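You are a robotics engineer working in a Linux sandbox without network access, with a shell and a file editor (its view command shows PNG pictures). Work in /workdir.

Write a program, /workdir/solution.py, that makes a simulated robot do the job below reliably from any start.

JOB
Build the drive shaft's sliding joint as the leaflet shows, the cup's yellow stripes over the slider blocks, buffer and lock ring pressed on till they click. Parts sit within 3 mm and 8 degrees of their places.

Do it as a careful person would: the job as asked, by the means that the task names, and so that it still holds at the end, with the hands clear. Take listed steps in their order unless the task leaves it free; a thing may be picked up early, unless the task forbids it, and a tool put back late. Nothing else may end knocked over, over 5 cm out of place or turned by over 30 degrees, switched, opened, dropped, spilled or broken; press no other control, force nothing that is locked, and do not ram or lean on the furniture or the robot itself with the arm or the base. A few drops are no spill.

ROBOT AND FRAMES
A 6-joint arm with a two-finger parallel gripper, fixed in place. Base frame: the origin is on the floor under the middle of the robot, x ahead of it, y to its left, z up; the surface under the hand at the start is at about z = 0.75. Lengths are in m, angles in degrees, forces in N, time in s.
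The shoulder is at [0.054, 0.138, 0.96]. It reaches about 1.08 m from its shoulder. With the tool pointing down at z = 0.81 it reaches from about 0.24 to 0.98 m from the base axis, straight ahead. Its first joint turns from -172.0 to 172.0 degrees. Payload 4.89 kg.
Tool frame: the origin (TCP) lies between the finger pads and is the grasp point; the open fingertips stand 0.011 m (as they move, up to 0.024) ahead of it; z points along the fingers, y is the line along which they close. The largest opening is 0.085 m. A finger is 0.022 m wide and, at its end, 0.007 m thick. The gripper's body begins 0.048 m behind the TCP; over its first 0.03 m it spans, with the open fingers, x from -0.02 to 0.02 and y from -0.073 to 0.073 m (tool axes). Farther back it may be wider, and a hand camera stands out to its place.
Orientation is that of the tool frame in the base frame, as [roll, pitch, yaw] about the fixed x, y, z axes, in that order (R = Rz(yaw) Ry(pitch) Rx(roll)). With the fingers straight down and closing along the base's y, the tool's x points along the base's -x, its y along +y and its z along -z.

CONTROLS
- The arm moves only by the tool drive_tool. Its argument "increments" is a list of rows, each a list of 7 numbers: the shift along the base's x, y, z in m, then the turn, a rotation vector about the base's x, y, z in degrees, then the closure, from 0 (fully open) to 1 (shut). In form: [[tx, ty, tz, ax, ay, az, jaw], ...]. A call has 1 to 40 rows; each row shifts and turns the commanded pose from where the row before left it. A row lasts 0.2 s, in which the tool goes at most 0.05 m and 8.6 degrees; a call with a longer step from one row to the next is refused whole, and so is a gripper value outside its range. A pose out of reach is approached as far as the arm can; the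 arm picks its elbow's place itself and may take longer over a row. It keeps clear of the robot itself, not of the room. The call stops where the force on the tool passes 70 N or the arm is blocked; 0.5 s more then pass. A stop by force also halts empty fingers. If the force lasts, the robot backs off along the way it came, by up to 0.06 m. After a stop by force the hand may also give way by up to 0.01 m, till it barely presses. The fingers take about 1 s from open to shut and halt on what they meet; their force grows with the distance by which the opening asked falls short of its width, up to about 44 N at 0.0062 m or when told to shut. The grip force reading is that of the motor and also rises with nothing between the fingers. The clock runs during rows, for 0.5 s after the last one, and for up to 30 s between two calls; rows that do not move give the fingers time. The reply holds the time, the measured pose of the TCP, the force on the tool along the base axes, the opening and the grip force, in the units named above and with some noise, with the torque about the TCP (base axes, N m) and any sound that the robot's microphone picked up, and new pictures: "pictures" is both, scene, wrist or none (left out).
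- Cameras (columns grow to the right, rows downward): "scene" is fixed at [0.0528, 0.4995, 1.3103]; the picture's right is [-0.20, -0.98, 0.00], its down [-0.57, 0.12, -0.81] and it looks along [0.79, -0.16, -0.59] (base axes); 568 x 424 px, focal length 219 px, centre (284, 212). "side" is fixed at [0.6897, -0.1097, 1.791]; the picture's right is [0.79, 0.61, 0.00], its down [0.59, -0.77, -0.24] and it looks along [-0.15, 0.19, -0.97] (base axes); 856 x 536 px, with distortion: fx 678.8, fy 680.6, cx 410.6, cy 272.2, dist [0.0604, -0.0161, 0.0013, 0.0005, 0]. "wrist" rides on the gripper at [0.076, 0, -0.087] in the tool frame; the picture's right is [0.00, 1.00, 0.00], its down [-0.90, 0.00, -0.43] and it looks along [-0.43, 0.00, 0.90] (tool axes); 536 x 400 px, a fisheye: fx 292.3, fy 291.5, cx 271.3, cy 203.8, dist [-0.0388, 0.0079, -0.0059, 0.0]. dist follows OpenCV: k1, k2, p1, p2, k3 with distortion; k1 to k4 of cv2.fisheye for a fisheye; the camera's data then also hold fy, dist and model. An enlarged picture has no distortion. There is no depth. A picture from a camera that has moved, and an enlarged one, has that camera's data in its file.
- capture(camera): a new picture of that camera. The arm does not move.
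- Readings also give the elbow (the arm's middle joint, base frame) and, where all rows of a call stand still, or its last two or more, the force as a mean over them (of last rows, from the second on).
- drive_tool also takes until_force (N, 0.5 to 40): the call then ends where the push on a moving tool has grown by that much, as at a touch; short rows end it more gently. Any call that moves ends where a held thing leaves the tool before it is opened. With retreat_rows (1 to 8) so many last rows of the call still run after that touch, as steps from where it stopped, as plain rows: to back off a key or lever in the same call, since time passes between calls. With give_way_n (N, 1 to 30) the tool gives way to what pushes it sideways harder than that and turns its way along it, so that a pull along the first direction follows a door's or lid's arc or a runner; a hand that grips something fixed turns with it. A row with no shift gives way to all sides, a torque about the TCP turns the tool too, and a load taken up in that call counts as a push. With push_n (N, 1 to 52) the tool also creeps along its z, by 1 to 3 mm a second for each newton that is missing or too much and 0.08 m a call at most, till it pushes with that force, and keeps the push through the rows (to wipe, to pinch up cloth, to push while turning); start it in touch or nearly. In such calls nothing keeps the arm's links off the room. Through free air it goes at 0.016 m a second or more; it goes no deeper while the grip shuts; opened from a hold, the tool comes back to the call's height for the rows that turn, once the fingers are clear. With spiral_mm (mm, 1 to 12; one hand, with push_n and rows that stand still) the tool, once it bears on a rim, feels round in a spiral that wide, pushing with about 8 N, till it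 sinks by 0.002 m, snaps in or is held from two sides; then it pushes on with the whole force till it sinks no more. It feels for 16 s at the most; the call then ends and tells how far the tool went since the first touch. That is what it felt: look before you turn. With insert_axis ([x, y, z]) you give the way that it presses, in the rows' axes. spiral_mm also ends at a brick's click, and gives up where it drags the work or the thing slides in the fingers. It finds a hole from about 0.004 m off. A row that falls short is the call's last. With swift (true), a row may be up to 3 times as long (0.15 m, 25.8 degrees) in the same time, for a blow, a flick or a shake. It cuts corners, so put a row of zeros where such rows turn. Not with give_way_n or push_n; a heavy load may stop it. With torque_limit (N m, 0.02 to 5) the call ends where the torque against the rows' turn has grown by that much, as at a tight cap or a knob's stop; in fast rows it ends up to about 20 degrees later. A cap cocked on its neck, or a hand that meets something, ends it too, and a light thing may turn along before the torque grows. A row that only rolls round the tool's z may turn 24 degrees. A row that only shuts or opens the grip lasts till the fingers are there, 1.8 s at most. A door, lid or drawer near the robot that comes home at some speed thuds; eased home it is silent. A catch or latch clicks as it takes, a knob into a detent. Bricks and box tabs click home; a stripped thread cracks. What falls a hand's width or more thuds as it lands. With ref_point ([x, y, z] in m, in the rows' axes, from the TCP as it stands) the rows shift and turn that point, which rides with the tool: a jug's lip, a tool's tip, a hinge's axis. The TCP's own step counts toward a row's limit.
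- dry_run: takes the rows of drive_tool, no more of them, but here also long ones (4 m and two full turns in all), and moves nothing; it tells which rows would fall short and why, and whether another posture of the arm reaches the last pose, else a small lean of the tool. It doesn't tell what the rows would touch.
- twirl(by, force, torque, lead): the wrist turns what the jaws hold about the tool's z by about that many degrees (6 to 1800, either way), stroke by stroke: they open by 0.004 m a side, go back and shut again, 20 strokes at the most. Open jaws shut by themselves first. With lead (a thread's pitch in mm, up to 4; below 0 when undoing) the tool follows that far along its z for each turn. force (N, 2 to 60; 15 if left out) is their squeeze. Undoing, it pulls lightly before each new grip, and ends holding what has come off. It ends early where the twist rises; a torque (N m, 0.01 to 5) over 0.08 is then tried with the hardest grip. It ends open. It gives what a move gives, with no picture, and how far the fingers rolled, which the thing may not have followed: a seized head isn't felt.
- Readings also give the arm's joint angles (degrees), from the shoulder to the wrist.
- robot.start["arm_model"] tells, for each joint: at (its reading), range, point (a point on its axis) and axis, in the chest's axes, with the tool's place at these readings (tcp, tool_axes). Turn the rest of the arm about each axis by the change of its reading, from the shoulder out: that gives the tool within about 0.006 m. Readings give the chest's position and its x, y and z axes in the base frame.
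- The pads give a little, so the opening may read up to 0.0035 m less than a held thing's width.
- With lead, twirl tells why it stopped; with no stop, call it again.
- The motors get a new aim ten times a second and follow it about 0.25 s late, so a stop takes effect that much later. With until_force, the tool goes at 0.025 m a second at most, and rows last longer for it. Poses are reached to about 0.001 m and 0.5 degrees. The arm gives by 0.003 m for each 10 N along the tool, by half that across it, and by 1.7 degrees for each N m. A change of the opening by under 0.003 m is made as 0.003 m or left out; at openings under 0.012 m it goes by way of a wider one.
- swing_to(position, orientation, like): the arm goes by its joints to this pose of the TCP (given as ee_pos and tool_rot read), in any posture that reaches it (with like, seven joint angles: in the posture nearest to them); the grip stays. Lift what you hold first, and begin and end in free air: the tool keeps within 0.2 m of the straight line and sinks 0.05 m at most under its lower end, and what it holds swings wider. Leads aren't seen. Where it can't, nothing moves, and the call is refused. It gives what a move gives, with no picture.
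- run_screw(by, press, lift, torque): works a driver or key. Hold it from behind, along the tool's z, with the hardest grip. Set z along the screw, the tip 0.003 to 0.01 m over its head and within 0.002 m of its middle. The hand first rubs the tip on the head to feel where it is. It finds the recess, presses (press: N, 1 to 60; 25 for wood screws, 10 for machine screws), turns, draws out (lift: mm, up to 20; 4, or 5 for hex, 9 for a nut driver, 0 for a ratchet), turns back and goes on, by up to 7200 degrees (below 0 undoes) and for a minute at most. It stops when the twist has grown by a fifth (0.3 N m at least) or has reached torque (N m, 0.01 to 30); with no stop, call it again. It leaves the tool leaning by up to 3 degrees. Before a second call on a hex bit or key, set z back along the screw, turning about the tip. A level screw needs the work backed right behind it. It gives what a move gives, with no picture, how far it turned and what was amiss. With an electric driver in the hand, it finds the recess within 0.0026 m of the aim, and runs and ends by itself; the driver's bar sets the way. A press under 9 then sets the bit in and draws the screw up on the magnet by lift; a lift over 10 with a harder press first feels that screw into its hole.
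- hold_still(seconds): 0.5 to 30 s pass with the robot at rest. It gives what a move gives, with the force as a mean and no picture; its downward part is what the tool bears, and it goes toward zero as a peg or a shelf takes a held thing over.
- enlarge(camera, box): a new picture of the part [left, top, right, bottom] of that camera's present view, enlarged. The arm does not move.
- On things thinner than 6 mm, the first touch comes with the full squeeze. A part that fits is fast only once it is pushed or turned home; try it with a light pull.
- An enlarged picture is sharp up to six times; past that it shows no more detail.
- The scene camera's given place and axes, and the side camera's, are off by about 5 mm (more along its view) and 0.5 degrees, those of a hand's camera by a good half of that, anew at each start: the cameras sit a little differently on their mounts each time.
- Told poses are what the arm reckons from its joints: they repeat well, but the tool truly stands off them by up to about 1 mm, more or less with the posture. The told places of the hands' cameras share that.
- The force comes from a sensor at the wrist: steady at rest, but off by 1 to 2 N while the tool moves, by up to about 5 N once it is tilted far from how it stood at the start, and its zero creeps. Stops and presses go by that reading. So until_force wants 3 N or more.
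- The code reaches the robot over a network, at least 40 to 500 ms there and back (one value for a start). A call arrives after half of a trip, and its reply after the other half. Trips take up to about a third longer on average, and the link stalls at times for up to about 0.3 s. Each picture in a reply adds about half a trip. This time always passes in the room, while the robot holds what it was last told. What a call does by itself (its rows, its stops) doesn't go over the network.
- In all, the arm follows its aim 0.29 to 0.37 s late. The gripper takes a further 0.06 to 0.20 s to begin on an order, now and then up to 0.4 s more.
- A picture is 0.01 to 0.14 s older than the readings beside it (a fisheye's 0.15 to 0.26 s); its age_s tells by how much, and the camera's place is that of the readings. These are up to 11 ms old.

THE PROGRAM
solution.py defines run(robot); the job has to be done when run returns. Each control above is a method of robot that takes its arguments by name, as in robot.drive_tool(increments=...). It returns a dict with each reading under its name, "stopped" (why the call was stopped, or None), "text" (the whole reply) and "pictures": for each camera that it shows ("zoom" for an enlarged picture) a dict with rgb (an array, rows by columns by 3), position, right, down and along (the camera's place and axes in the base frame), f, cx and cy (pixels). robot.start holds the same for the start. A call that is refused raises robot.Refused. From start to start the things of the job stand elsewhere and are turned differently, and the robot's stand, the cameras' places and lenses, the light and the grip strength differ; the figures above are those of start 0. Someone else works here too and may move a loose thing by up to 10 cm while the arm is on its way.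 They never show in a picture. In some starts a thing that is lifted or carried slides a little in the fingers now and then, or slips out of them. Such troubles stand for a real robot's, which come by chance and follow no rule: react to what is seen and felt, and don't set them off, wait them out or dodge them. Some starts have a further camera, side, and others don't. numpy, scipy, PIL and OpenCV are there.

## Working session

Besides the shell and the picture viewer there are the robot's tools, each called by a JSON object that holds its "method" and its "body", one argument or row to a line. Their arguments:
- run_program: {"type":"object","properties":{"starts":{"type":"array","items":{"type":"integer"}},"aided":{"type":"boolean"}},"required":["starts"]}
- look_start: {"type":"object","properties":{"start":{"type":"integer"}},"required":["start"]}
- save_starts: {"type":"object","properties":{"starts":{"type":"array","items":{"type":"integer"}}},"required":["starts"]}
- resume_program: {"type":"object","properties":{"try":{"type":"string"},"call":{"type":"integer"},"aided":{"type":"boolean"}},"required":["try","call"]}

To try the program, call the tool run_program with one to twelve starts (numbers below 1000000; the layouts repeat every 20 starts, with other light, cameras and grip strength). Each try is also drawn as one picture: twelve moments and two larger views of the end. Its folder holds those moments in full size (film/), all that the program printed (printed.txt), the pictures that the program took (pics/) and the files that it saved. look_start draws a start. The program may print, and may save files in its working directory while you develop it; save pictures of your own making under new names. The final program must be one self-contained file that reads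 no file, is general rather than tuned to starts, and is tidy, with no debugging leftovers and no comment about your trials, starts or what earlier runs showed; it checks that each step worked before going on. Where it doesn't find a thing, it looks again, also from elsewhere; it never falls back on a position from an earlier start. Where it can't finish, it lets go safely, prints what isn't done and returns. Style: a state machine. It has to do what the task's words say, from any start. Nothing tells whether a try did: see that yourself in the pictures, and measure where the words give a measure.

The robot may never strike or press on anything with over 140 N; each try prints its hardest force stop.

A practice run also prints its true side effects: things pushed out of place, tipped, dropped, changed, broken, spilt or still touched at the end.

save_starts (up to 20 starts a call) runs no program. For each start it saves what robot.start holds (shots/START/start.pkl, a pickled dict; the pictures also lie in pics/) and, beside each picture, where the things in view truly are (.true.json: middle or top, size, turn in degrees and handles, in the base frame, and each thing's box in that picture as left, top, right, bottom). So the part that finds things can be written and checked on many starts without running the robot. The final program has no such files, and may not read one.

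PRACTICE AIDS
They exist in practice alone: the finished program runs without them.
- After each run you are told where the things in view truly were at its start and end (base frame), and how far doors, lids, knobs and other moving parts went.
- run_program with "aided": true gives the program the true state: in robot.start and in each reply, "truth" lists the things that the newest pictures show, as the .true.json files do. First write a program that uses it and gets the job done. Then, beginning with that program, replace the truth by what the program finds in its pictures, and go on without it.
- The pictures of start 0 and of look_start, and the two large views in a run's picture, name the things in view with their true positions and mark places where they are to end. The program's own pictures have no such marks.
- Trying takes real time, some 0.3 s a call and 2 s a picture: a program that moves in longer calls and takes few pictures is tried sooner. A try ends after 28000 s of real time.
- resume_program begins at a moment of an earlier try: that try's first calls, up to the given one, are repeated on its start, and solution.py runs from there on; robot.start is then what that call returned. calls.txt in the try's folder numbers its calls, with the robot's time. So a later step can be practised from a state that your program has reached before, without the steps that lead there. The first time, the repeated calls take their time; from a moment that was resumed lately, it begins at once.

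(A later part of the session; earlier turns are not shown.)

```bash
cd /workdir && sed -n 1,400p src/e_job.py
```

```text
# ---------------------------------------------------------------- the job

PLATE_MARK = Mark("red", 10, 90, length=124)
TABLE_GUESS = 0.75
FINGER_ROOM = 10 * MM
STIFFNESS = 2.4 / MM
PIN_HALF = 20 * MM
BLOCK_LIP = np.array([0, 5.2, 4]) * MM
OVER_BLOCKS = 130.3 * MM
NUDGES = np.array([(0, 0), (0, 0), (0, 1), (0, -1), (1, 0), (-1, 0), (0, 2), (0, -2)]) * 1.2 * MM
TRIES = 8

# How far a guess may be off in a fit: three shifts and three turns.
ON_BENCH = (3 * MM, 3 * MM, 0.4 * MM, 0.002, 0.002, 0.12)
FALLEN = (3 * MM, 3 * MM, 1.5 * MM, 0.08, 0.08, 0.12)
HELD_FAST = (1.5 * MM, 0.7 * MM, 0.05 * MM, 0.002, 0.002, 0.002)
HELD_LOOSELY = (2 * MM, 0.7 * MM, 3 * MM, 0.002, 0.08, 0.002)
ON_SHAFT = (0.5 * MM, 0.5 * MM, 2 * MM, 0.01, 0.01, 0.001)
ON_PIN = (0.5 * MM, 2 * MM, 0.3 * MM, 0.01, 0.08, 0.03)


class Seat:
    """Where a round part's foot goes, in millimetres above the bench.

    entry: where it is still clear of everything; caught: from where on it is guided; home: its
    place. press: the opening with which the fingertips push it home, if it has to be pushed.
    """

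    def __init__(self, entry, caught, home, push=8, press=None, clicks=False):
        self.entry, self.caught, self.home = np.array([entry, caught, home]) * MM
        self.push, self.press, self.clicks = push, press and press * MM, clicks


class Job:
    """The state machine: each state is a method that returns the next one."""

    def __init__(self, robot):
        self.arm = Arm(robot)
        self.eye = Eye(self.arm)
        block_mark = Mark("brass", 10, 14)
        boot = Part("boot", BOOT, Mark("black", 30, 50, gap=10), 59, 34, squeeze=9, soft=True,
                    falls=(67, 180), waist=39)
        pin = Lying("cross pin", PIN, Mark("steel", 12, 7, length=38), 10, 0.6, stand=10, falls=(72,), ahead=26)
        left = Lying("left slider block", BLOCK, block_mark, 17, 2, falls=(0,), ahead=5)
        right = Lying("right slider block", BLOCK, block_mark, 17, 2, falls=(0,), ahead=5)
        buffer = Part("buffer", BUFFER, Mark("orange", 9, 19), 20, 2, soft=True, falls=(90, 180), waist=5.5)
        cup = Cup("cup", CUP, Mark("steel", 56, 46, gap=8), 52, 30, pitches=(0, 18), falls=(90,), waist=34)
        band = Part("band", BAND, Mark("thin", 6, 63, hole=56), 61, 1.5, squeeze=4, pitches=(-35,))
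        bearing = Part("bearing", BEARING, Mark("blue", 12, 38, hole=26), 42, 2)
        ring = Part("lock ring", RING, Mark("brass", 12, 32, gap=12), 28, 0.6, stand=12, falls=(12, 28))
        self.parts = [boot, pin, left, right, buffer, cup, band, bearing, ring]
        self.pin, self.cup, self.sides = pin, cup, {left: 1, right: -1}
        self.seats = {boot: Seat(140, 59, 55.5, push=5),
                      buffer: Seat(140, 136, 132.8, press=2, clicks=True),
                      cup: Seat(145, 99.5, 97),
                      band: Seat(177, 99, 96, push=4),
                      bearing: Seat(177, 164.5, 154.7, push=12, press=22),
                      ring: Seat(177, 173, 167.2, push=10, press=18.5, clicks=True)}
        self.todo = list(self.parts)
        self.fixture = self.bench = self.axis = None
        self.overviews = []
        self.pin_offset = 0.0
        self.block_line = None
        self.grasp = self.held = None
        self.held_share = 0.0
        self.unloaded = np.zeros(3)
        self.grasps_tried = []
        self.setbacks = self.misses = 0
        self.problem = None

    @property
    def part(self):
        return self.todo[0]

    def run(self, state):
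        while state:
            try:
                state = state()
            except (Setback, self.arm.robot.Refused) as trouble:
                self.setbacks += 1
                self.problem = trouble
                state = self.recover if self.setbacks <= TRIES else self.give_up
            except Impasse as trouble:
                self.problem = trouble
                state = self.give_up

    # ---- states: getting to know the bench

    def find_fixture(self):
        """Spots the red plate in the fixed camera's picture, else from the hand, and looks closer."""
        arm = self.arm
        scene = Overview(View(arm.robot.capture(camera="scene")["pictures"]["scene"]))
        hints = [place for _, place, _ in scene.spot(PLATE_MARK, TABLE_GUESS, [0.5, 0], 0.7, 3)]
        hints += [arm.pivot * [1, 1, 0] + 0.58 * level(angle * DEG) + EZ * TABLE_GUESS for angle in (0, -40, 40)]
        arm.grip(FULL_OPENING)
        for hint in hints:
            arm.move(arm.within_reach(viewpoint(hint, arm.outward(hint), 0, 0.42, 12 * DEG)))
            for _, place, angle in Overview(self.eye.whole()).spot(PLATE_MARK, TABLE_GUESS, hint, 0.3, 2):
                yaw = arm.outward(place) + wrap(angle + math.pi / 2 - arm.outward(place), math.pi)
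                guesses = [Pose([*place[:2], TABLE_GUESS], turn(EZ * (yaw + k * DEG))) for k in (0, -6, 6)]
                pose, share = fit_pose([self.eye.zoom(place, 0.24)], PLATE, guesses,
                                       (0.01, 0.01, 0.005, 0.001, 0.001, 0.1), search=15 * MM)
                if share > 0.55:
                    self.fixture = Pose(pose.p, turn(EZ * heading(pose.R[:, 0])))
                    return self.calibrate
        raise Setback("the fixture was not found")

    def calibrate(self):
        """Fits the fixture's place and the camera's mount to views from all round and one touch."""
        arm, eye, rough = self.arm, self.eye, self.fixture
        views = []
        for yaw, pitch, distance, above in [(0, 0, 0.2, 20), (0, 25, 0.2, 0), (-90, 25, 0.2, 0), (-90, 0, 0.16, 0),
                                            (0, 0, 0.16, 0), (90, 0, 0.16, 0), (90, 25, 0.2, 0)]:
            arm.move(viewpoint(rough.out(SHAFT.middle), self.yaw(yaw), pitch * DEG, distance, above * DEG))
            views += [(eye.zoom(rough.out(EZ * 0.03), 0.2), PLATE), (eye.zoom(rough.out(SHAFT.middle), 0.06), SHAFT)]
        values = np.array([*rough.p, self.yaw(), *eye.mount])
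        spread = np.array([0.01, 0.01, 1e-5, 0.05, 0.004, 0.004, 0.004, 0.006, 0.006, 0.006])

        def refine(shapes, reaches):
            def scene(x):
                trial = values + x * spread
                pose = Pose(trial[:3], turn(EZ * trial[3]))
                for view, _ in views:
                    view.remount(trial[4:])
                return [(view, shape, pose, [(SHAFT, pose)]) for view, shape in views if shape in shapes]
            x, shares = adjust(scene, len(spread), reaches)
            values[:] += x * spread
            return np.mean(shares)

        refine([PLATE], (22, 14, 8, 5, 3))
        arm.move(Pose([*values[:2], values[2] + SPIGOT_TOP + 40 * MM], hand_axes(self.yaw())))
        arm.grip(2 * MM)
        values[2] = self.touch_down(35 * MM) - tip_reach(arm.opening) - SPIGOT_TOP
        arm.shift(EZ * 30 * MM)
        arm.grip(FULL_OPENING)
        refine([PLATE], (14, 8, 5, 3))
        if refine([PLATE, SHAFT], (7, 5, 3, 2, 2)) < 0.5:
            raise Setback("the fixture could not be measured")
        eye.mount = values[4:]
        self.fixture = Pose(values[:3], turn(EZ * values[3]))
        self.axis = self.fixture.p
        self.bench = Bench(self.fixture, self.parts)
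        self.setbacks = 0
        return self.take_stock

    def take_stock(self):
        """Surveys the bench and finds the parts, so that the hand can keep clear of them."""
        self.survey()
        for part in self.todo:
            self.search(part, self.overviews)
        return self.locate

    # ---- states: taking a part

    def locate(self):
        """Makes sure that the next part's place is known: looks near where it last was, then all over."""
        part = self.part
        if part.pose is None and part.last_place is not None:
            self.search(part, [self.overlook(part.last_place - 0.1 * self.fixture.R[:, 0])])
        for shift in (0.0, 0.12):
            if part.pose is None:
                self.survey(shift)
                self.search(part, self.overviews)
                part.fallen |= part.pose is None
        if part.pose is None:
            raise Impasse(f"the {part.name} was not found")
        return self.line_up if part is self.cup and self.block_line is None else self.approach

    def approach(self):
        """Hovers over the part and looks at it, till the grasp that it calls for stays the same."""
        arm, part = self.arm, self.part
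        if len(self.grasps_tried) > TRIES:
            raise Impasse(f"no good grip was had on the {part.name}")
        self.open_to(part.width + FINGER_ROOM)
        self.grasp = self.best_grasp()
        for _ in range(3):
            self.travel(arm.within_reach(self.grasp.shifted(EZ * 60 * MM)))
            if not self.examine(part, part.middle, 10 * MM):
                part.pose = None
                raise Setback(f"the {part.name} is not where it was")
            self.grasp = self.best_grasp()
            if np.linalg.norm(turn_vector(self.grasp.R @ arm.pose.R.T)) < 15 * DEG:
                return self.pick
        self.travel(arm.within_reach(self.grasp.shifted(EZ * 60 * MM)))
        return self.pick

    def pick(self):
        """Goes down to the part, watching that it stays, and grips it."""
        arm, part, grasp = self.arm, self.part, self.grasp
        arm.place(grasp.shifted(EZ * (part.shape.span / 2 + 5 * MM)))
        self.confirm_unmoved()
        self.grasps_tried.append(grasp)
        arm.feel(EZ * (grasp.p[2] - arm.pose.p[2]), 5, step=4 * MM)
        if arm.pose.p[2] > grasp.p[2] + (3 if part.steady else 7) * MM:
            raise Setback(f"something is in the way at the {part.name}")
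        self.confirm_unmoved()
        arm.grip(part.width - part.squeeze)
        if not arm.gripping or arm.opening > part.width + 2 * MM:
            part.pose, part.fallen = None, True
            raise Setback(f"the fingers missed the {part.name}")
        self.held = part.in_fingers(arm.pose) if part.steady else part.centred(arm.pose, part.pose.R)
        part.pose = None
        if not part.steady:
            return self.set_down
        self.measure_held(fresh=True)
        if part in self.seats:
            return self.seat_cup if part is self.cup else self.seat_part
        return self.insert_pin if part is self.pin else self.hang_block

    def set_down(self):
        """Stands the held part on a bare piece of the bench, from where it is taken afresh."""
        arm, part, bench = self.arm, self.part, self.bench
        points, middle = self.body(part.width + FINGER_ROOM), self.held.out(part.shape.middle)
        poses = []
        for spot in bench.free_spots(arm.pose.p, part.shape.span / 2 + 30 * MM)[:60:2]:
            for yaw in np.arange(0, 360, 30) * DEG:
                axes = hand_axes(yaw, self.grasp.release_pitch)
                height = bench.table + 12 * MM - (points @ axes[2]).min()
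                poses.append(Pose([*(spot - axes @ middle)[:2], height], axes))
        if not poses:
            raise Impasse(f"there is no room to set the {part.name} down")
        self.travel(self.roomiest(poses, points, lambda pose: 5 * np.linalg.norm(pose.p - arm.pose.p)))
        self.advance(-EZ, 24 * MM, 6)
        self.let_go(50 * MM)
        part.fallen = True
        return self.locate

    # ---- states: fitting a part

    def seat_part(self):
        """Lowers a round part over the shaft; where it meets a rim, tries a little to the side."""
        arm, part, seat = self.arm, self.part, self.seats[self.part]
        self.travel(self.upright_over(seat.entry + 12 * MM))
        for _ in range(5):
            self.measure_held()
            nudge, clicks = [*NUDGES[self.misses % len(NUDGES)], 0], arm.clicks
            arm.place(self.upright_over(seat.entry + 4 * MM).shifted(nudge), self.held.p)
            if self.lower(self.held.p, seat.home - 2 * MM, seat.push) < seat.caught:
                clicked = arm.clicks > clicks
                self.let_go(max(part.shape.top, self.bench.shaft_top - seat.home) + 10 * MM)
                return self.press_home if seat.press and not clicked else self.check
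            self.misses += 1
            arm.move(self.upright_over(seat.entry + 12 * MM), step=10 * MM)
        raise Setback(f"the {part.name} would not go on")

    def press_home(self):
        """Pushes the part down with the fingertips till it clicks or is at its stop."""
        arm, part, seat = self.arm, self.part, self.seats[self.part]
        start = max(self.bench.shaft_top, seat.caught + part.shape.top) + 4 * MM
        yaw = arm.outward(self.axis) + wrap(self.setbacks * 60 * DEG, math.pi)
        above = Pose(self.axis + EZ * (start + tip_reach(seat.press)), hand_axes(yaw))
        self.travel(above.shifted(EZ * 10 * MM))
        arm.grip(seat.press)
        arm.place(above)
        clicks, tips = arm.clicks, EZ * tip_reach(seat.press)
        floor = seat.home + part.shape.top - 2.5 * MM
        height = self.lower(tips, floor, 30) - part.shape.top
        if arm.clicks == clicks and (seat.clicks or height > seat.home + 0.7 * MM):
            height = self.lower(tips, floor, 58, self.unloaded) - part.shape.top
        at_stop = height < seat.home + 0.7 * MM and (arm.force - self.unloaded)[2] > 20
        self.unload()
        arm.shift(EZ * 25 * MM)
        if seat.clicks and arm.clicks == clicks and not at_stop:
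            raise Setback(f"the {part.name} did not click")
        return self.check

    def insert_pin(self):
        """Pushes the pin in from the left, till a little more of it stands out there."""
        arm = self.arm

        def tool(offset, aside=0.0, up=0.0):
            place = self.fixture.out([aside, offset, HOLE_HEIGHT + up])
            return Pose(place, lying(self.yaw(-90))) @ self.held.inverse()

        clear, goal = SHAFT_RADIUS + PIN_HALF + 3 * MM, 2 * MM
        self.travel(tool(clear + 45 * MM))
        for _ in range(5):
            arm.move(tool(clear + 3 * MM), step=10 * MM)
            self.measure_held()
            arm.place(tool(clear, *NUDGES[self.misses % len(NUDGES)]), self.held.out(EZ * PIN_HALF))
            self.advance(-self.fixture.R[:, 1], clear - goal, 9)
            if self.fixture.into(self.carried().p)[1] < goal + 1.5 * MM:
                self.let_go(35 * MM)
                return self.check
            self.misses += 1
        arm.move(tool(clear + 3 * MM), step=10 * MM)
        raise Setback("the cross pin would not go in")

    def hang_block(self):
        """Hooks the tilted block over the pin's end, rights it and slides it on.

        The pin is loose in the shaft. Pressed sideways it binds there, so it stays where it is.
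        """
        arm, side = self.arm, self.sides[self.part]
        out, across = side * self.fixture.R[:, 1], self.fixture.R[:, 0]
        upright, lean = lying(heading(-out)), np.cross(out, EZ) * 22 * DEG
        end = PIN_HALF + side * self.pin_offset

        def tool(distance, up, tilt):
            lip = self.fixture.out(EZ * (HOLE_HEIGHT + 4.5 * MM + up)) + out * distance
            return Pose(lip, turn(tilt) @ upright) @ Pose(-BLOCK_LIP) @ self.held.inverse()

        self.travel(Pose(self.fixture.out(EZ * (SPIGOT_TOP + 15 * MM)), upright) @ self.held.inverse())
        self.measure_held()
        self.touch_down(16 * MM)
        gap = self.fixture.into(self.carried().p)[2] - self.part.width / 2 - SPIGOT_TOP
        self.held = self.held.shifted(-arm.pose.R.T @ EZ * gap)
        arm.shift(EZ * 6 * MM)
        self.measure_held(fresh=True)
        self.unloaded = arm.force
        lip = self.held.out(BLOCK_LIP)
        arm.move(tool(end + 8 * MM, 30 * MM, 0 * lean), tool(end + 6 * MM, 2 * MM, lean), step=15 * MM)
        arm.place(tool(end + 2 * MM, 1.5 * MM, lean), lip)
        arm.shift(-out * 6 * MM, step=2 * MM)
        arm.shift(-EZ * 4 * MM, step=1 * MM)
        hooked = arm.aim
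        arm.drive([hooked.turned(-lean * k / 6, hooked.out(lip)) for k in range(1, 7)], settle=3)
        load = (arm.force - self.unloaded)[2]
        arm.shift(across * 2.5 * MM + EZ * MM, step=2 * MM)
        for _ in range(4):
            if (arm.force - self.unloaded)[2] > 1.0:
                arm.shift(EZ * MM)
        if load < 2 or np.dot(arm.force - self.unloaded, across) > -1.5:
            self.back_off(out * 12 * MM)
            raise Setback(f"the {self.part.name} missed the pin")
        arm.shift(-out * (np.dot(arm.pose.out(lip) - self.fixture.p, out) - SHAFT_RADIUS + MM), step=1 * MM)
        self.let_go(30 * MM)
        return self.close_up

    def close_up(self):
        """Pushes the pin and the blocks up to their places; a first block leaves more pin for the second."""
        self.pinch_pin(*((43 * MM, -MM) if self.sides.get(self.part) == 1 else (39 * MM, 0)))
        return self.check

    def line_up(self):
        """Has the blocks stand square and close to the shaft, and notes the line on which they lie."""
        places, rolls = self.measure_blocks()
        for _ in range(2):
            rolled = {side: roll for side, roll in rolls.items() if abs(roll) > 3 * DEG}
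            if not rolled and max(abs(place[1]) for place in places.values()) < 17.2 * MM:
                break
            for side, roll in rolled.items():
                self.square_block(side, roll)
            self.pinch_pin(39 * MM, 0)
            places, rolls = self.measure_blocks()
        self.block_line = self.yaw(90 + np.clip(heading(places[1] - places[-1]) / DEG - 90, -2.5, 2.5))
        return self.approach

    def seat_cup(self):
        """Feels for the shaft's middle with the cup's bore, then lowers the cup's slot over the blocks."""
        arm, seat = self.arm, self.seats[self.cup]
        self.travel(self.upright_over(seat.entry + 12 * MM))
        self.measure_held()
        foot = self.held.p
        arm.place(self.upright_over(seat.entry + 4 * MM), foot)
        if self.lower(foot, OVER_BLOCKS + 3 * MM, 3) < OVER_BLOCKS + 5 * MM:
            arm.place(self.upright_over(OVER_BLOCKS), foot)
            across, touches = level(self.block_line - math.pi / 2), []
            for distance in (3 * MM, -6 * MM):
                arm.shift(across * distance, step=2 * MM)
                touches.append(np.dot(self.carried().p - self.axis, across))
            arm.shift(across * 3 * MM, step=2 * MM)
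            arm.trim(foot, self.axis + EZ * OVER_BLOCKS + across * np.mean(touches), across)
            arm.shift(-EZ * 4 * MM, step=1 * MM)
            if self.lower(foot, seat.home - 2 * MM, 4, self.unloaded) < seat.caught:
                self.let_go(CUP.top + 10 * MM)
                return self.check
        self.block_line = None
        self.back_off(EZ * 30 * MM)
        raise Setback("the cup would not go on")

    def check(self):
        """Looks whether the part sits in its place."""
        part = self.part
        pose = self.find_on_shaft([self.home_of(part)])
        if pose is None or not self.is_home(pose):
            raise Setback(f"the {part.name} is not in its place")
        if part is self.cup:
            self.axis = np.array([*pose.out(EZ * CUP.top)[:2], self.bench.table])
        if part in self.seats:
            self.bench.shaft_top = max(self.bench.shaft_top, self.seats[part].home + part.shape.top)
        self.todo.pop(0)
        self.setbacks, self.misses, self.grasps_tried = 0, 0, []
        return self.locate if self.todo else self.finish

    # ---- states: setbacks and the end

    def recover(self):
        """Gets clear and takes the step up again from wherever the part is now."""
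        arm, part = self.arm, self.part
        arm.rest()
        if self.held is not None and arm.gripping:
            self.back_off(EZ * 5 * MM)
            return self.set_down
        if self.held is not None:
            part.last_place, part.fallen, self.held = self.carried().p, True, None
        arm.grip(arm.opening + 8 * MM)
        self.back_off(EZ * 50 * MM)
```

```bash
cd /workdir && sed -n 400,743p src/e_job.py
```

```text
        self.back_off(EZ * 50 * MM)
        if self.bench is None:
            return self.find_fixture
        near_shaft = part.last_place is not None and np.linalg.norm((part.last_place - self.axis)[:2]) < 45 * MM
        return self.look_at_shaft if part.pose is None and near_shaft else self.locate

    def look_at_shaft(self):
        """Goes on with a part that has stayed on the shaft, at its place or short of it."""
        part, home, seat = self.part, self.home_of(self.part), self.seats.get(self.part)
        way = EZ if seat else self.fixture.R[:, 1] * self.sides.get(part, 1)
        distances = np.arange(0, seat.entry - seat.home if seat else 22 * MM, 7 * MM)
        pose = self.find_on_shaft([home.shifted(way * distance) for distance in distances])
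        if pose is None:
            part.fallen = True
            return self.locate
        if not seat or seat.press:
            return self.press_home if seat else self.close_up
        if self.is_home(pose):
            return self.check
        part.pose, part.steady, self.block_line = pose, False, None
        self.grasp = self.best_grasp()
        self.open_to(part.width + FINGER_ROOM)
        self.travel(self.grasp.shifted(EZ * 60 * MM))
        return self.pick

    def give_up(self):
        """Sets down what is held, gets clear and tells what is left to do."""
        try:
            if self.held is not None and self.arm.gripping:
                self.set_down()
            self.back_off(EZ * 80 * MM)
        except (Setback, Impasse, self.arm.robot.Refused):
            pass
        print(f"Stopped: {self.problem}. Not fitted: {', '.join(part.name for part in self.todo)}.")

    def finish(self):
        self.back_off(EZ * 60 * MM)
        print("The sliding joint is assembled.")

    # ---- looking at the bench

    def yaw(self, degrees=0):
        """A heading, given in the fixture's frame."""
        return heading(self.fixture.R[:, 0]) + degrees * DEG

    def overlook(self, place):
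        """An overview with the camera high above this place."""
        axes = hand_axes(self.yaw())
        camera = np.array([*place[:2], self.bench.table + 0.42])
        self.open_to(FULL_OPENING)
        self.travel(self.arm.within_reach(Pose(camera - axes @ CAMERA_AT, axes)))
        return Overview(self.eye.whole())

    def survey(self, shift=0.0):
        self.overviews = [self.overlook(self.fixture.out([x - shift / 2, way * (y + shift), 0]))
                          for x, way in [(-0.24, 1), (-0.06, -1), (0.12, 1)] for y in (-0.32, 0, 0.32)]
        self.bench.carve(self.overviews)
        for part in self.todo:
            if part.pose is not None:
                self.bench.account_for(part)

    def search(self, part, overviews):
        """Looks closely at the likeliest places of a part till one of them proves right."""
        arm, bench = self.arm, self.bench
        hints = [(score, place) for overview in overviews for score, place, _ in overview.spot(
            part.mark, bench.table, overview.view.camera.p + 0.1 * self.fixture.R[:, 0], 0.3)]
        if part.last_place is not None:
            last = np.array([*part.last_place[:2], bench.table + part.mark.height])
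            hints = [(score / (1 + np.linalg.norm(place - last) / 0.15), place) for score, place in hints]
            hints.append((0.15, last))
        ruled_out, looks = [other.middle for other in self.todo if other.pose is not None], 0
        for _, place in sorted(hints, key=lambda hint: -hint[0]):
            if (looks == 6 or any(np.linalg.norm((place - other)[:2]) < 14 * MM for other in ruled_out)
                    or np.linalg.norm((place - self.axis)[:2]) < 35 * MM or bench.at(bench.from_edge, place) < 0.09):
                continue
            looks += 1
            ruled_out.append(place)
            self.travel(arm.within_reach(viewpoint(place, arm.outward(place), 0, 0.33, 4 * DEG)))
            if self.examine(part, place, (26 if part.fallen else 16) * MM):
                return

    def fingers(self, view):
        return [(Fingers(self.arm.opening), view.tool)]

    def examine(self, part, place, search):
        """Fits the ways in which a part may rest to an enlarged picture. Tells whether it is there."""
        bench, shape = self.bench, part.shape
        view = self.eye.zoom(place, shape.span + 2 * search + 10 * MM)
        floors, tilts, clear = {0.0, part.stand}, [part.attitude], True
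        if part.fallen:
            clear = bench.bare_around(part, place, shape.span / 2 + 5 * MM)
            floors, tilts = [0.0] if clear else np.arange(0, 13, 4) * MM, [part.attitude, *part.falls]
        fits = []
        for floor, tilt in itertools.product(floors, tilts):
            plain = tilt == part.attitude
            pose, share = fit_pose([view], shape, part.resting(place, bench.table + floor, tilt),
                                   ON_BENCH if plain else FALLEN, search=search, screens=self.fingers(view))
            usual = plain and floor == (0 if part.fallen else part.stand)
            fits.append((share + 0.08 * usual, pose, plain))
        merit, pose, plain = max(fits, key=lambda fit: fit[0])
        if merit < 0.5:
            return False
        part.seen(view, pose)
        part.steady, part.last_place = plain and clear, part.middle
        bench.account_for(part)
        return True

    def confirm_unmoved(self):
        part = self.part
        if part.steady:
            view = self.eye.zoom(part.middle, part.shape.span + 18 * MM)
            pose, share = fit_pose([view], part.shape, [part.pose], ON_BENCH, search=4 * MM, screens=self.fingers(view))
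            if share < 0.35 or np.linalg.norm(pose.p - part.pose.p) > 2.5 * MM:
                part.pose = None
                raise Setback(f"the {part.name} has moved")

    # ---- looking at the hand and the assembly

    def carried(self):
        return self.arm.pose @ self.held

    def measure_held(self, fresh=False):
        """Measures how the part sits in the fingers.

        fresh: its height and tilt are known; this look is the one that later ones are compared with.
        A big part that has slid since is measured anew; a small one has to be taken afresh.
        """
        part, shape = self.part, self.part.gripped_shape(self.arm.opening)
        view = self.eye.zoom(self.carried().out(shape.middle), shape.span + 20 * MM)
        guess, axes, screens = view.tool @ self.held, view.tool.R, self.fingers(view)
        pose, share = fit_pose([view], shape, [guess], HELD_FAST, axes, 3 * MM, screens)
        slid = not fresh and abs(np.dot(pose.p - guess.p, axes[:, 0])) > 0.6 * MM
        if slid or not fresh and share < self.held_share - 0.15:
            pads = view.tool.out(EZ * 15 * MM)
            guesses = [guess.turned(axes[:, 1] * k * DEG, pads) for k in (0, -6, 6, -12, 12, -20, 20)]
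            loose, loose_share = fit_pose([view], shape, guesses, HELD_LOOSELY, axes, 12 * MM, screens)
            slid |= loose_share > share + 0.15
            if slid and loose_share > share + 0.03:
                pose, share = loose, loose_share
        if share < 0.35 or slid and (shape.middle[2] < 20 * MM or angle_between(pose.R[:, 2], guess.R[:, 2]) > 6 * DEG):
            raise Setback(f"the {part.name} does not sit well in the fingers")
        if part is self.cup:
            stripe = part.stripe(view, pose)
            if stripe is None:
                raise Setback("no stripe shows on the cup")
            pose = pose @ Pose(R=turn(EZ * stripe))
        if fresh or slid:
            self.held, self.held_share = view.tool.inverse() @ pose, share
            self.held.p[1] -= self.held.out(shape.middle)[1]

    def home_of(self, part):
        """The pose that a part is to have."""
        if part in self.seats:
            return Pose(self.axis + EZ * self.seats[part].home, self.fixture.R)
        offset = self.sides[part] * (SHAFT_RADIUS + 4.3 * MM) if part in self.sides else self.pin_offset
        return self.fixture @ Pose([0, offset, HOLE_HEIGHT - 0.4 * MM], lying(math.pi / 2))

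    def is_home(self, pose):
        home = self.home_of(self.part)
        if self.part is self.pin:
            return abs(self.pin_offset) < 4.5 * MM
        return np.linalg.norm(pose.p - home.p) < 2.2 * MM and angle_between(pose.R[:, 2], home.R[:, 2]) < 6 * DEG

    def assembly(self, without):
        """The shaft and the parts that are on it, as things that hide others."""
        fitted = [part for part in self.parts if part not in self.todo and part is not without]
        return [(SHAFT, self.fixture), *((part.shape, self.home_of(part)) for part in fitted)]

    def find_on_shaft(self, guesses):
        """Looks at the assembly. Gives the pose in which the part shows there, or None."""
        part, axes = self.part, self.fixture.R
        middles = np.array([guess.out(part.shape.middle) for guess in guesses])
        target = self.fixture.out(EZ * max(0.12, middles[:, 2].mean() - self.bench.table))
        self.open_to(FULL_OPENING)
        self.travel(viewpoint(target, self.yaw(), 20 * DEG, 0.2))
        span = max(part.shape.span + 25 * MM, 70 * MM) + np.linalg.norm(middles[-1] - middles[0])
        view = self.eye.zoom(middles.mean(0), span)
        pose, share = fit_pose([view], part.shape, guesses, ON_SHAFT if part in self.seats else ON_PIN, axes,
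                               5 * MM, self.assembly(part) + self.fingers(view))
        if share < 0.4:
            return None
        if part is self.pin:
            self.pin_offset = self.fixture.into(pose.p)[1]
        elif self.sides.get(part) == 1:
            pin, share = fit_pose([view], PIN, [self.home_of(self.pin)], ON_PIN, axes, 5 * MM,
                                  self.assembly(self.pin) + [(BLOCK, pose)])
            if share > 0.3:
                self.pin_offset = self.fixture.into(pin.p)[1]
        return pose

    def measure_blocks(self):
        """For each side, the block's place in the fixture's frame and its roll about the pin."""
        middle, axes = self.fixture.out(EZ * HOLE_HEIGHT), self.fixture.R
        self.open_to(FULL_OPENING)
        self.travel(viewpoint(middle, self.yaw(), -25 * DEG, 0.18))
        from_above, places, rolls = self.eye.zoom(middle, 60 * MM), {}, {}
        for block, side in self.sides.items():
            home = self.home_of(block)
            self.travel(viewpoint(home.p, self.yaw(-90 * side), 25 * DEG, 0.19))
            guesses = [home.turned(axes[:, 1] * roll * DEG) for roll in range(-45, 45, 9)]
            pose, share = fit_pose([self.eye.zoom(home.p, 50 * MM), from_above], BLOCK, guesses, ON_PIN, axes,
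                                   3 * MM, self.assembly(block))
            if share < 0.35:
                raise Setback(f"the {block.name} does not show on the pin")
            places[side] = self.fixture.into(pose.p)
            rolls[side] = wrap(math.atan2(np.dot(pose.R[:, 1], axes[:, 0]), pose.R[2, 1]), math.pi / 2)
        return places, rolls

    # ---- moving

    def open_to(self, opening):
        """Has the empty fingers take this opening during the next move."""
        self.arm.jaw = max(0.0, 1 - opening / FULL_OPENING)

    def body(self, opening):
        """Points on the hand and on what it holds, in the tool frame."""
        points = hand_points(opening)
        return points if self.held is None else np.concatenate([points, self.held.out(self.part.shape.corners)])

    def roomiest(self, poses, points, penalty):
        """The tool pose that is within reach and keeps these points and the wrist farthest from things."""
        arm, bench = self.arm, self.bench
        heights = bench.heights(without=self.part)
        near, far = bench.widen(heights, 3 * MM), bench.widen(heights, 12 * MM)

        def cost(pose):
            placed = np.concatenate([pose.out(points), arm.wrist_points(pose)])
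            return (300 * bench.clash(near, placed) + 10 * bench.clash(far, placed) + penalty(pose)
                    + 2 * abs(hand_pitch(pose.R)) + 0.3 * abs(wrap(hand_yaw(pose.R) - arm.outward(pose.p))))

        poses = [pose for pose in poses if min(arm.reach_margin(pose.shifted(EZ * up)) for up in (0, 40 * MM)) > 0]
        if not poses:
            raise Impasse(f"the {self.part.name} is out of reach")
        return min(poses, key=cost)

    def best_grasp(self):
        def repeats(grasp):
            return sum(np.linalg.norm(grasp.p - tried.p) < 8 * MM
                       and np.linalg.norm(turn_vector(grasp.R @ tried.R.T)) < 25 * DEG for tried in self.grasps_tried)

        return self.roomiest(self.part.grasps(), hand_points(self.part.width + FINGER_ROOM), repeats)

    def travel(self, goal):
        """Goes up, across and down to the goal. A held part stays as low as the things on the way allow."""
        arm, bench, empty = self.arm, self.bench, self.held is None
        floor, step = (100 * MM, 36 * MM) if empty else (22 * MM, 15 * MM)
        heights = np.maximum(bench.widen(bench.heights(), 15 * MM), floor)
        points = self.body(max(arm.opening, arm.asked))
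        way, levels = [arm.aim, *arm.line(arm.aim, goal, step)], []
        for pose in way:
            depth = bench.depths(heights, np.concatenate([pose.out(points), arm.wrist_points(pose)])).max()
            levels.append(max(min(pose.p[2] + depth, bench.table + 0.34), pose.p[2] if empty else 0))
        levels = maximum_filter1d(levels, 5)
        levels = np.minimum(np.maximum.accumulate(levels), np.maximum.accumulate(levels[::-1])[::-1])
        way = [arm.within_reach(Pose([*pose.p[:2], z], pose.R)) for pose, z in zip(way, levels)]
        arm.follow([way[0], *way, way[-1], goal], 1.25 * step)

    def upright_over(self, height):
        """The tool pose that holds the round part upright on the axis with its foot this high."""
        axes = hand_axes(self.yaw(), self.grasp.release_pitch)
        axes = align(axes @ self.held.R[:, 2], EZ) @ axes
        if self.part is self.cup:
            axes = turn(EZ * wrap(self.block_line - heading(axes @ self.held.R[:, 0]), math.pi)) @ axes
        return Pose(self.axis + EZ * height - axes @ self.held.p, axes)

    def pinch_pin(self, opening, offset):
        """Closes the fingers along the pin to this opening, about a point this far left of the shaft."""
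        place = self.fixture.out([0, offset, HOLE_HEIGHT - 8 * MM + tip_reach(opening)])
        around = Pose(place, hand_axes(self.yaw()))
        self.open_to(FULL_OPENING)
        self.travel(around.shifted(EZ * 35 * MM))
        self.arm.place(around)
        self.arm.grip(opening)
        self.arm.grip(opening + 12 * MM)
        self.arm.shift(EZ * 35 * MM)

    def square_block(self, side, roll):
        """Grips a block that has rolled about the pin by its flats, and turns it level."""
        arm, middle = self.arm, self.fixture.out([0, side * 23.5 * MM, HOLE_HEIGHT])
        square = Pose(middle + EZ * (tip_reach(2 * BLOCK.half) - 4 * MM), hand_axes(self.yaw(-90 * side)))
        lean = self.fixture.R[:, 1] * np.clip(roll, -30 * DEG, 30 * DEG)
        leaning = square.turned(lean, middle)
        self.open_to(30 * MM)
        self.travel(leaning.shifted(-leaning.R[:, 2] * 30 * MM))
        arm.place(leaning)
        arm.grip(13 * MM)
        arm.drive([square.turned(lean * k / 8, middle) for k in range(7, -1, -1)], settle=3)
        arm.grip(26 * MM)
        arm.shift(EZ * 35 * MM)

    def touch_down(self, depth):
        """Feels down to a light touch. Gives the height of the TCP there."""
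        if not self.arm.feel(-EZ * depth, 3, step=1 * MM):
            raise Setback("nothing was felt where the shaft should be")
        self.arm.rest()
        return self.arm.pose.p[2]

    def advance(self, way, distance, limit, unloaded=None):
        """Goes along a way, yielding sideways, till that far, a click or a push of limit newtons."""
        arm = self.arm
        self.unloaded = arm.rest() if unloaded is None else unloaded
        start, clicks = arm.pose.p, arm.clicks
        for _ in range(40):
            if self.held is not None and not arm.gripping:
                raise Setback(f"the {self.part.name} slipped out of the fingers")
            left = distance - np.dot(arm.pose.p - start, way)
            load = arm.force - self.unloaded
            push = -np.dot(load, way)
            if left < 0.6 * MM or push > limit or arm.clicks > clicks:
                break
            if push < 1.5 and left > 3 * MM:
                arm.feel(way * left, min(limit, 5), step=2 * MM)
                arm.shift(way * MM * bool(arm.reply["stopped"]))
            else:
                aside = load + push * way
                step = np.clip(min((limit - push) / STIFFNESS + 0.5 * MM, left + push / STIFFNESS), MM, 3 * MM)
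                arm.shift(way * step + 0.6 * aside / STIFFNESS * (np.linalg.norm(aside) > 2), step=2 * MM)

    def lower(self, point, floor, limit, unloaded=None):
        """Lowers a point of the tool frame towards floor. Gives the height that it got to."""
        self.advance(-EZ, self.arm.pose.out(point)[2] - self.bench.table - floor, limit, unloaded)
        return self.arm.pose.out(point)[2] - self.bench.table

    def unload(self):
        """Takes back the push with which the tool bears on something."""
        load = self.arm.force - self.unloaded
        if np.linalg.norm(load) > 2.5:
            self.arm.shift(0.8 * load / STIFFNESS, step=4 * MM)

    def let_go(self, rise):
        """Eases off, unless that would lift the heavy cup again, opens the fingers and rises."""
        if self.part is not self.cup:
            self.unload()
        self.arm.grip(self.part.width + 8 * MM)
        self.part.last_place, self.held = self.carried().out(self.part.shape.middle), None
        self.back_off(EZ * rise)

    def back_off(self, by):
        self.arm.shift(self.arm.within_reach(self.arm.aim.shifted(by)).p - self.arm.aim.p, step=15 * MM)


def run(robot):
    job = Job(robot)
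    job.run(job.find_fixture)
```

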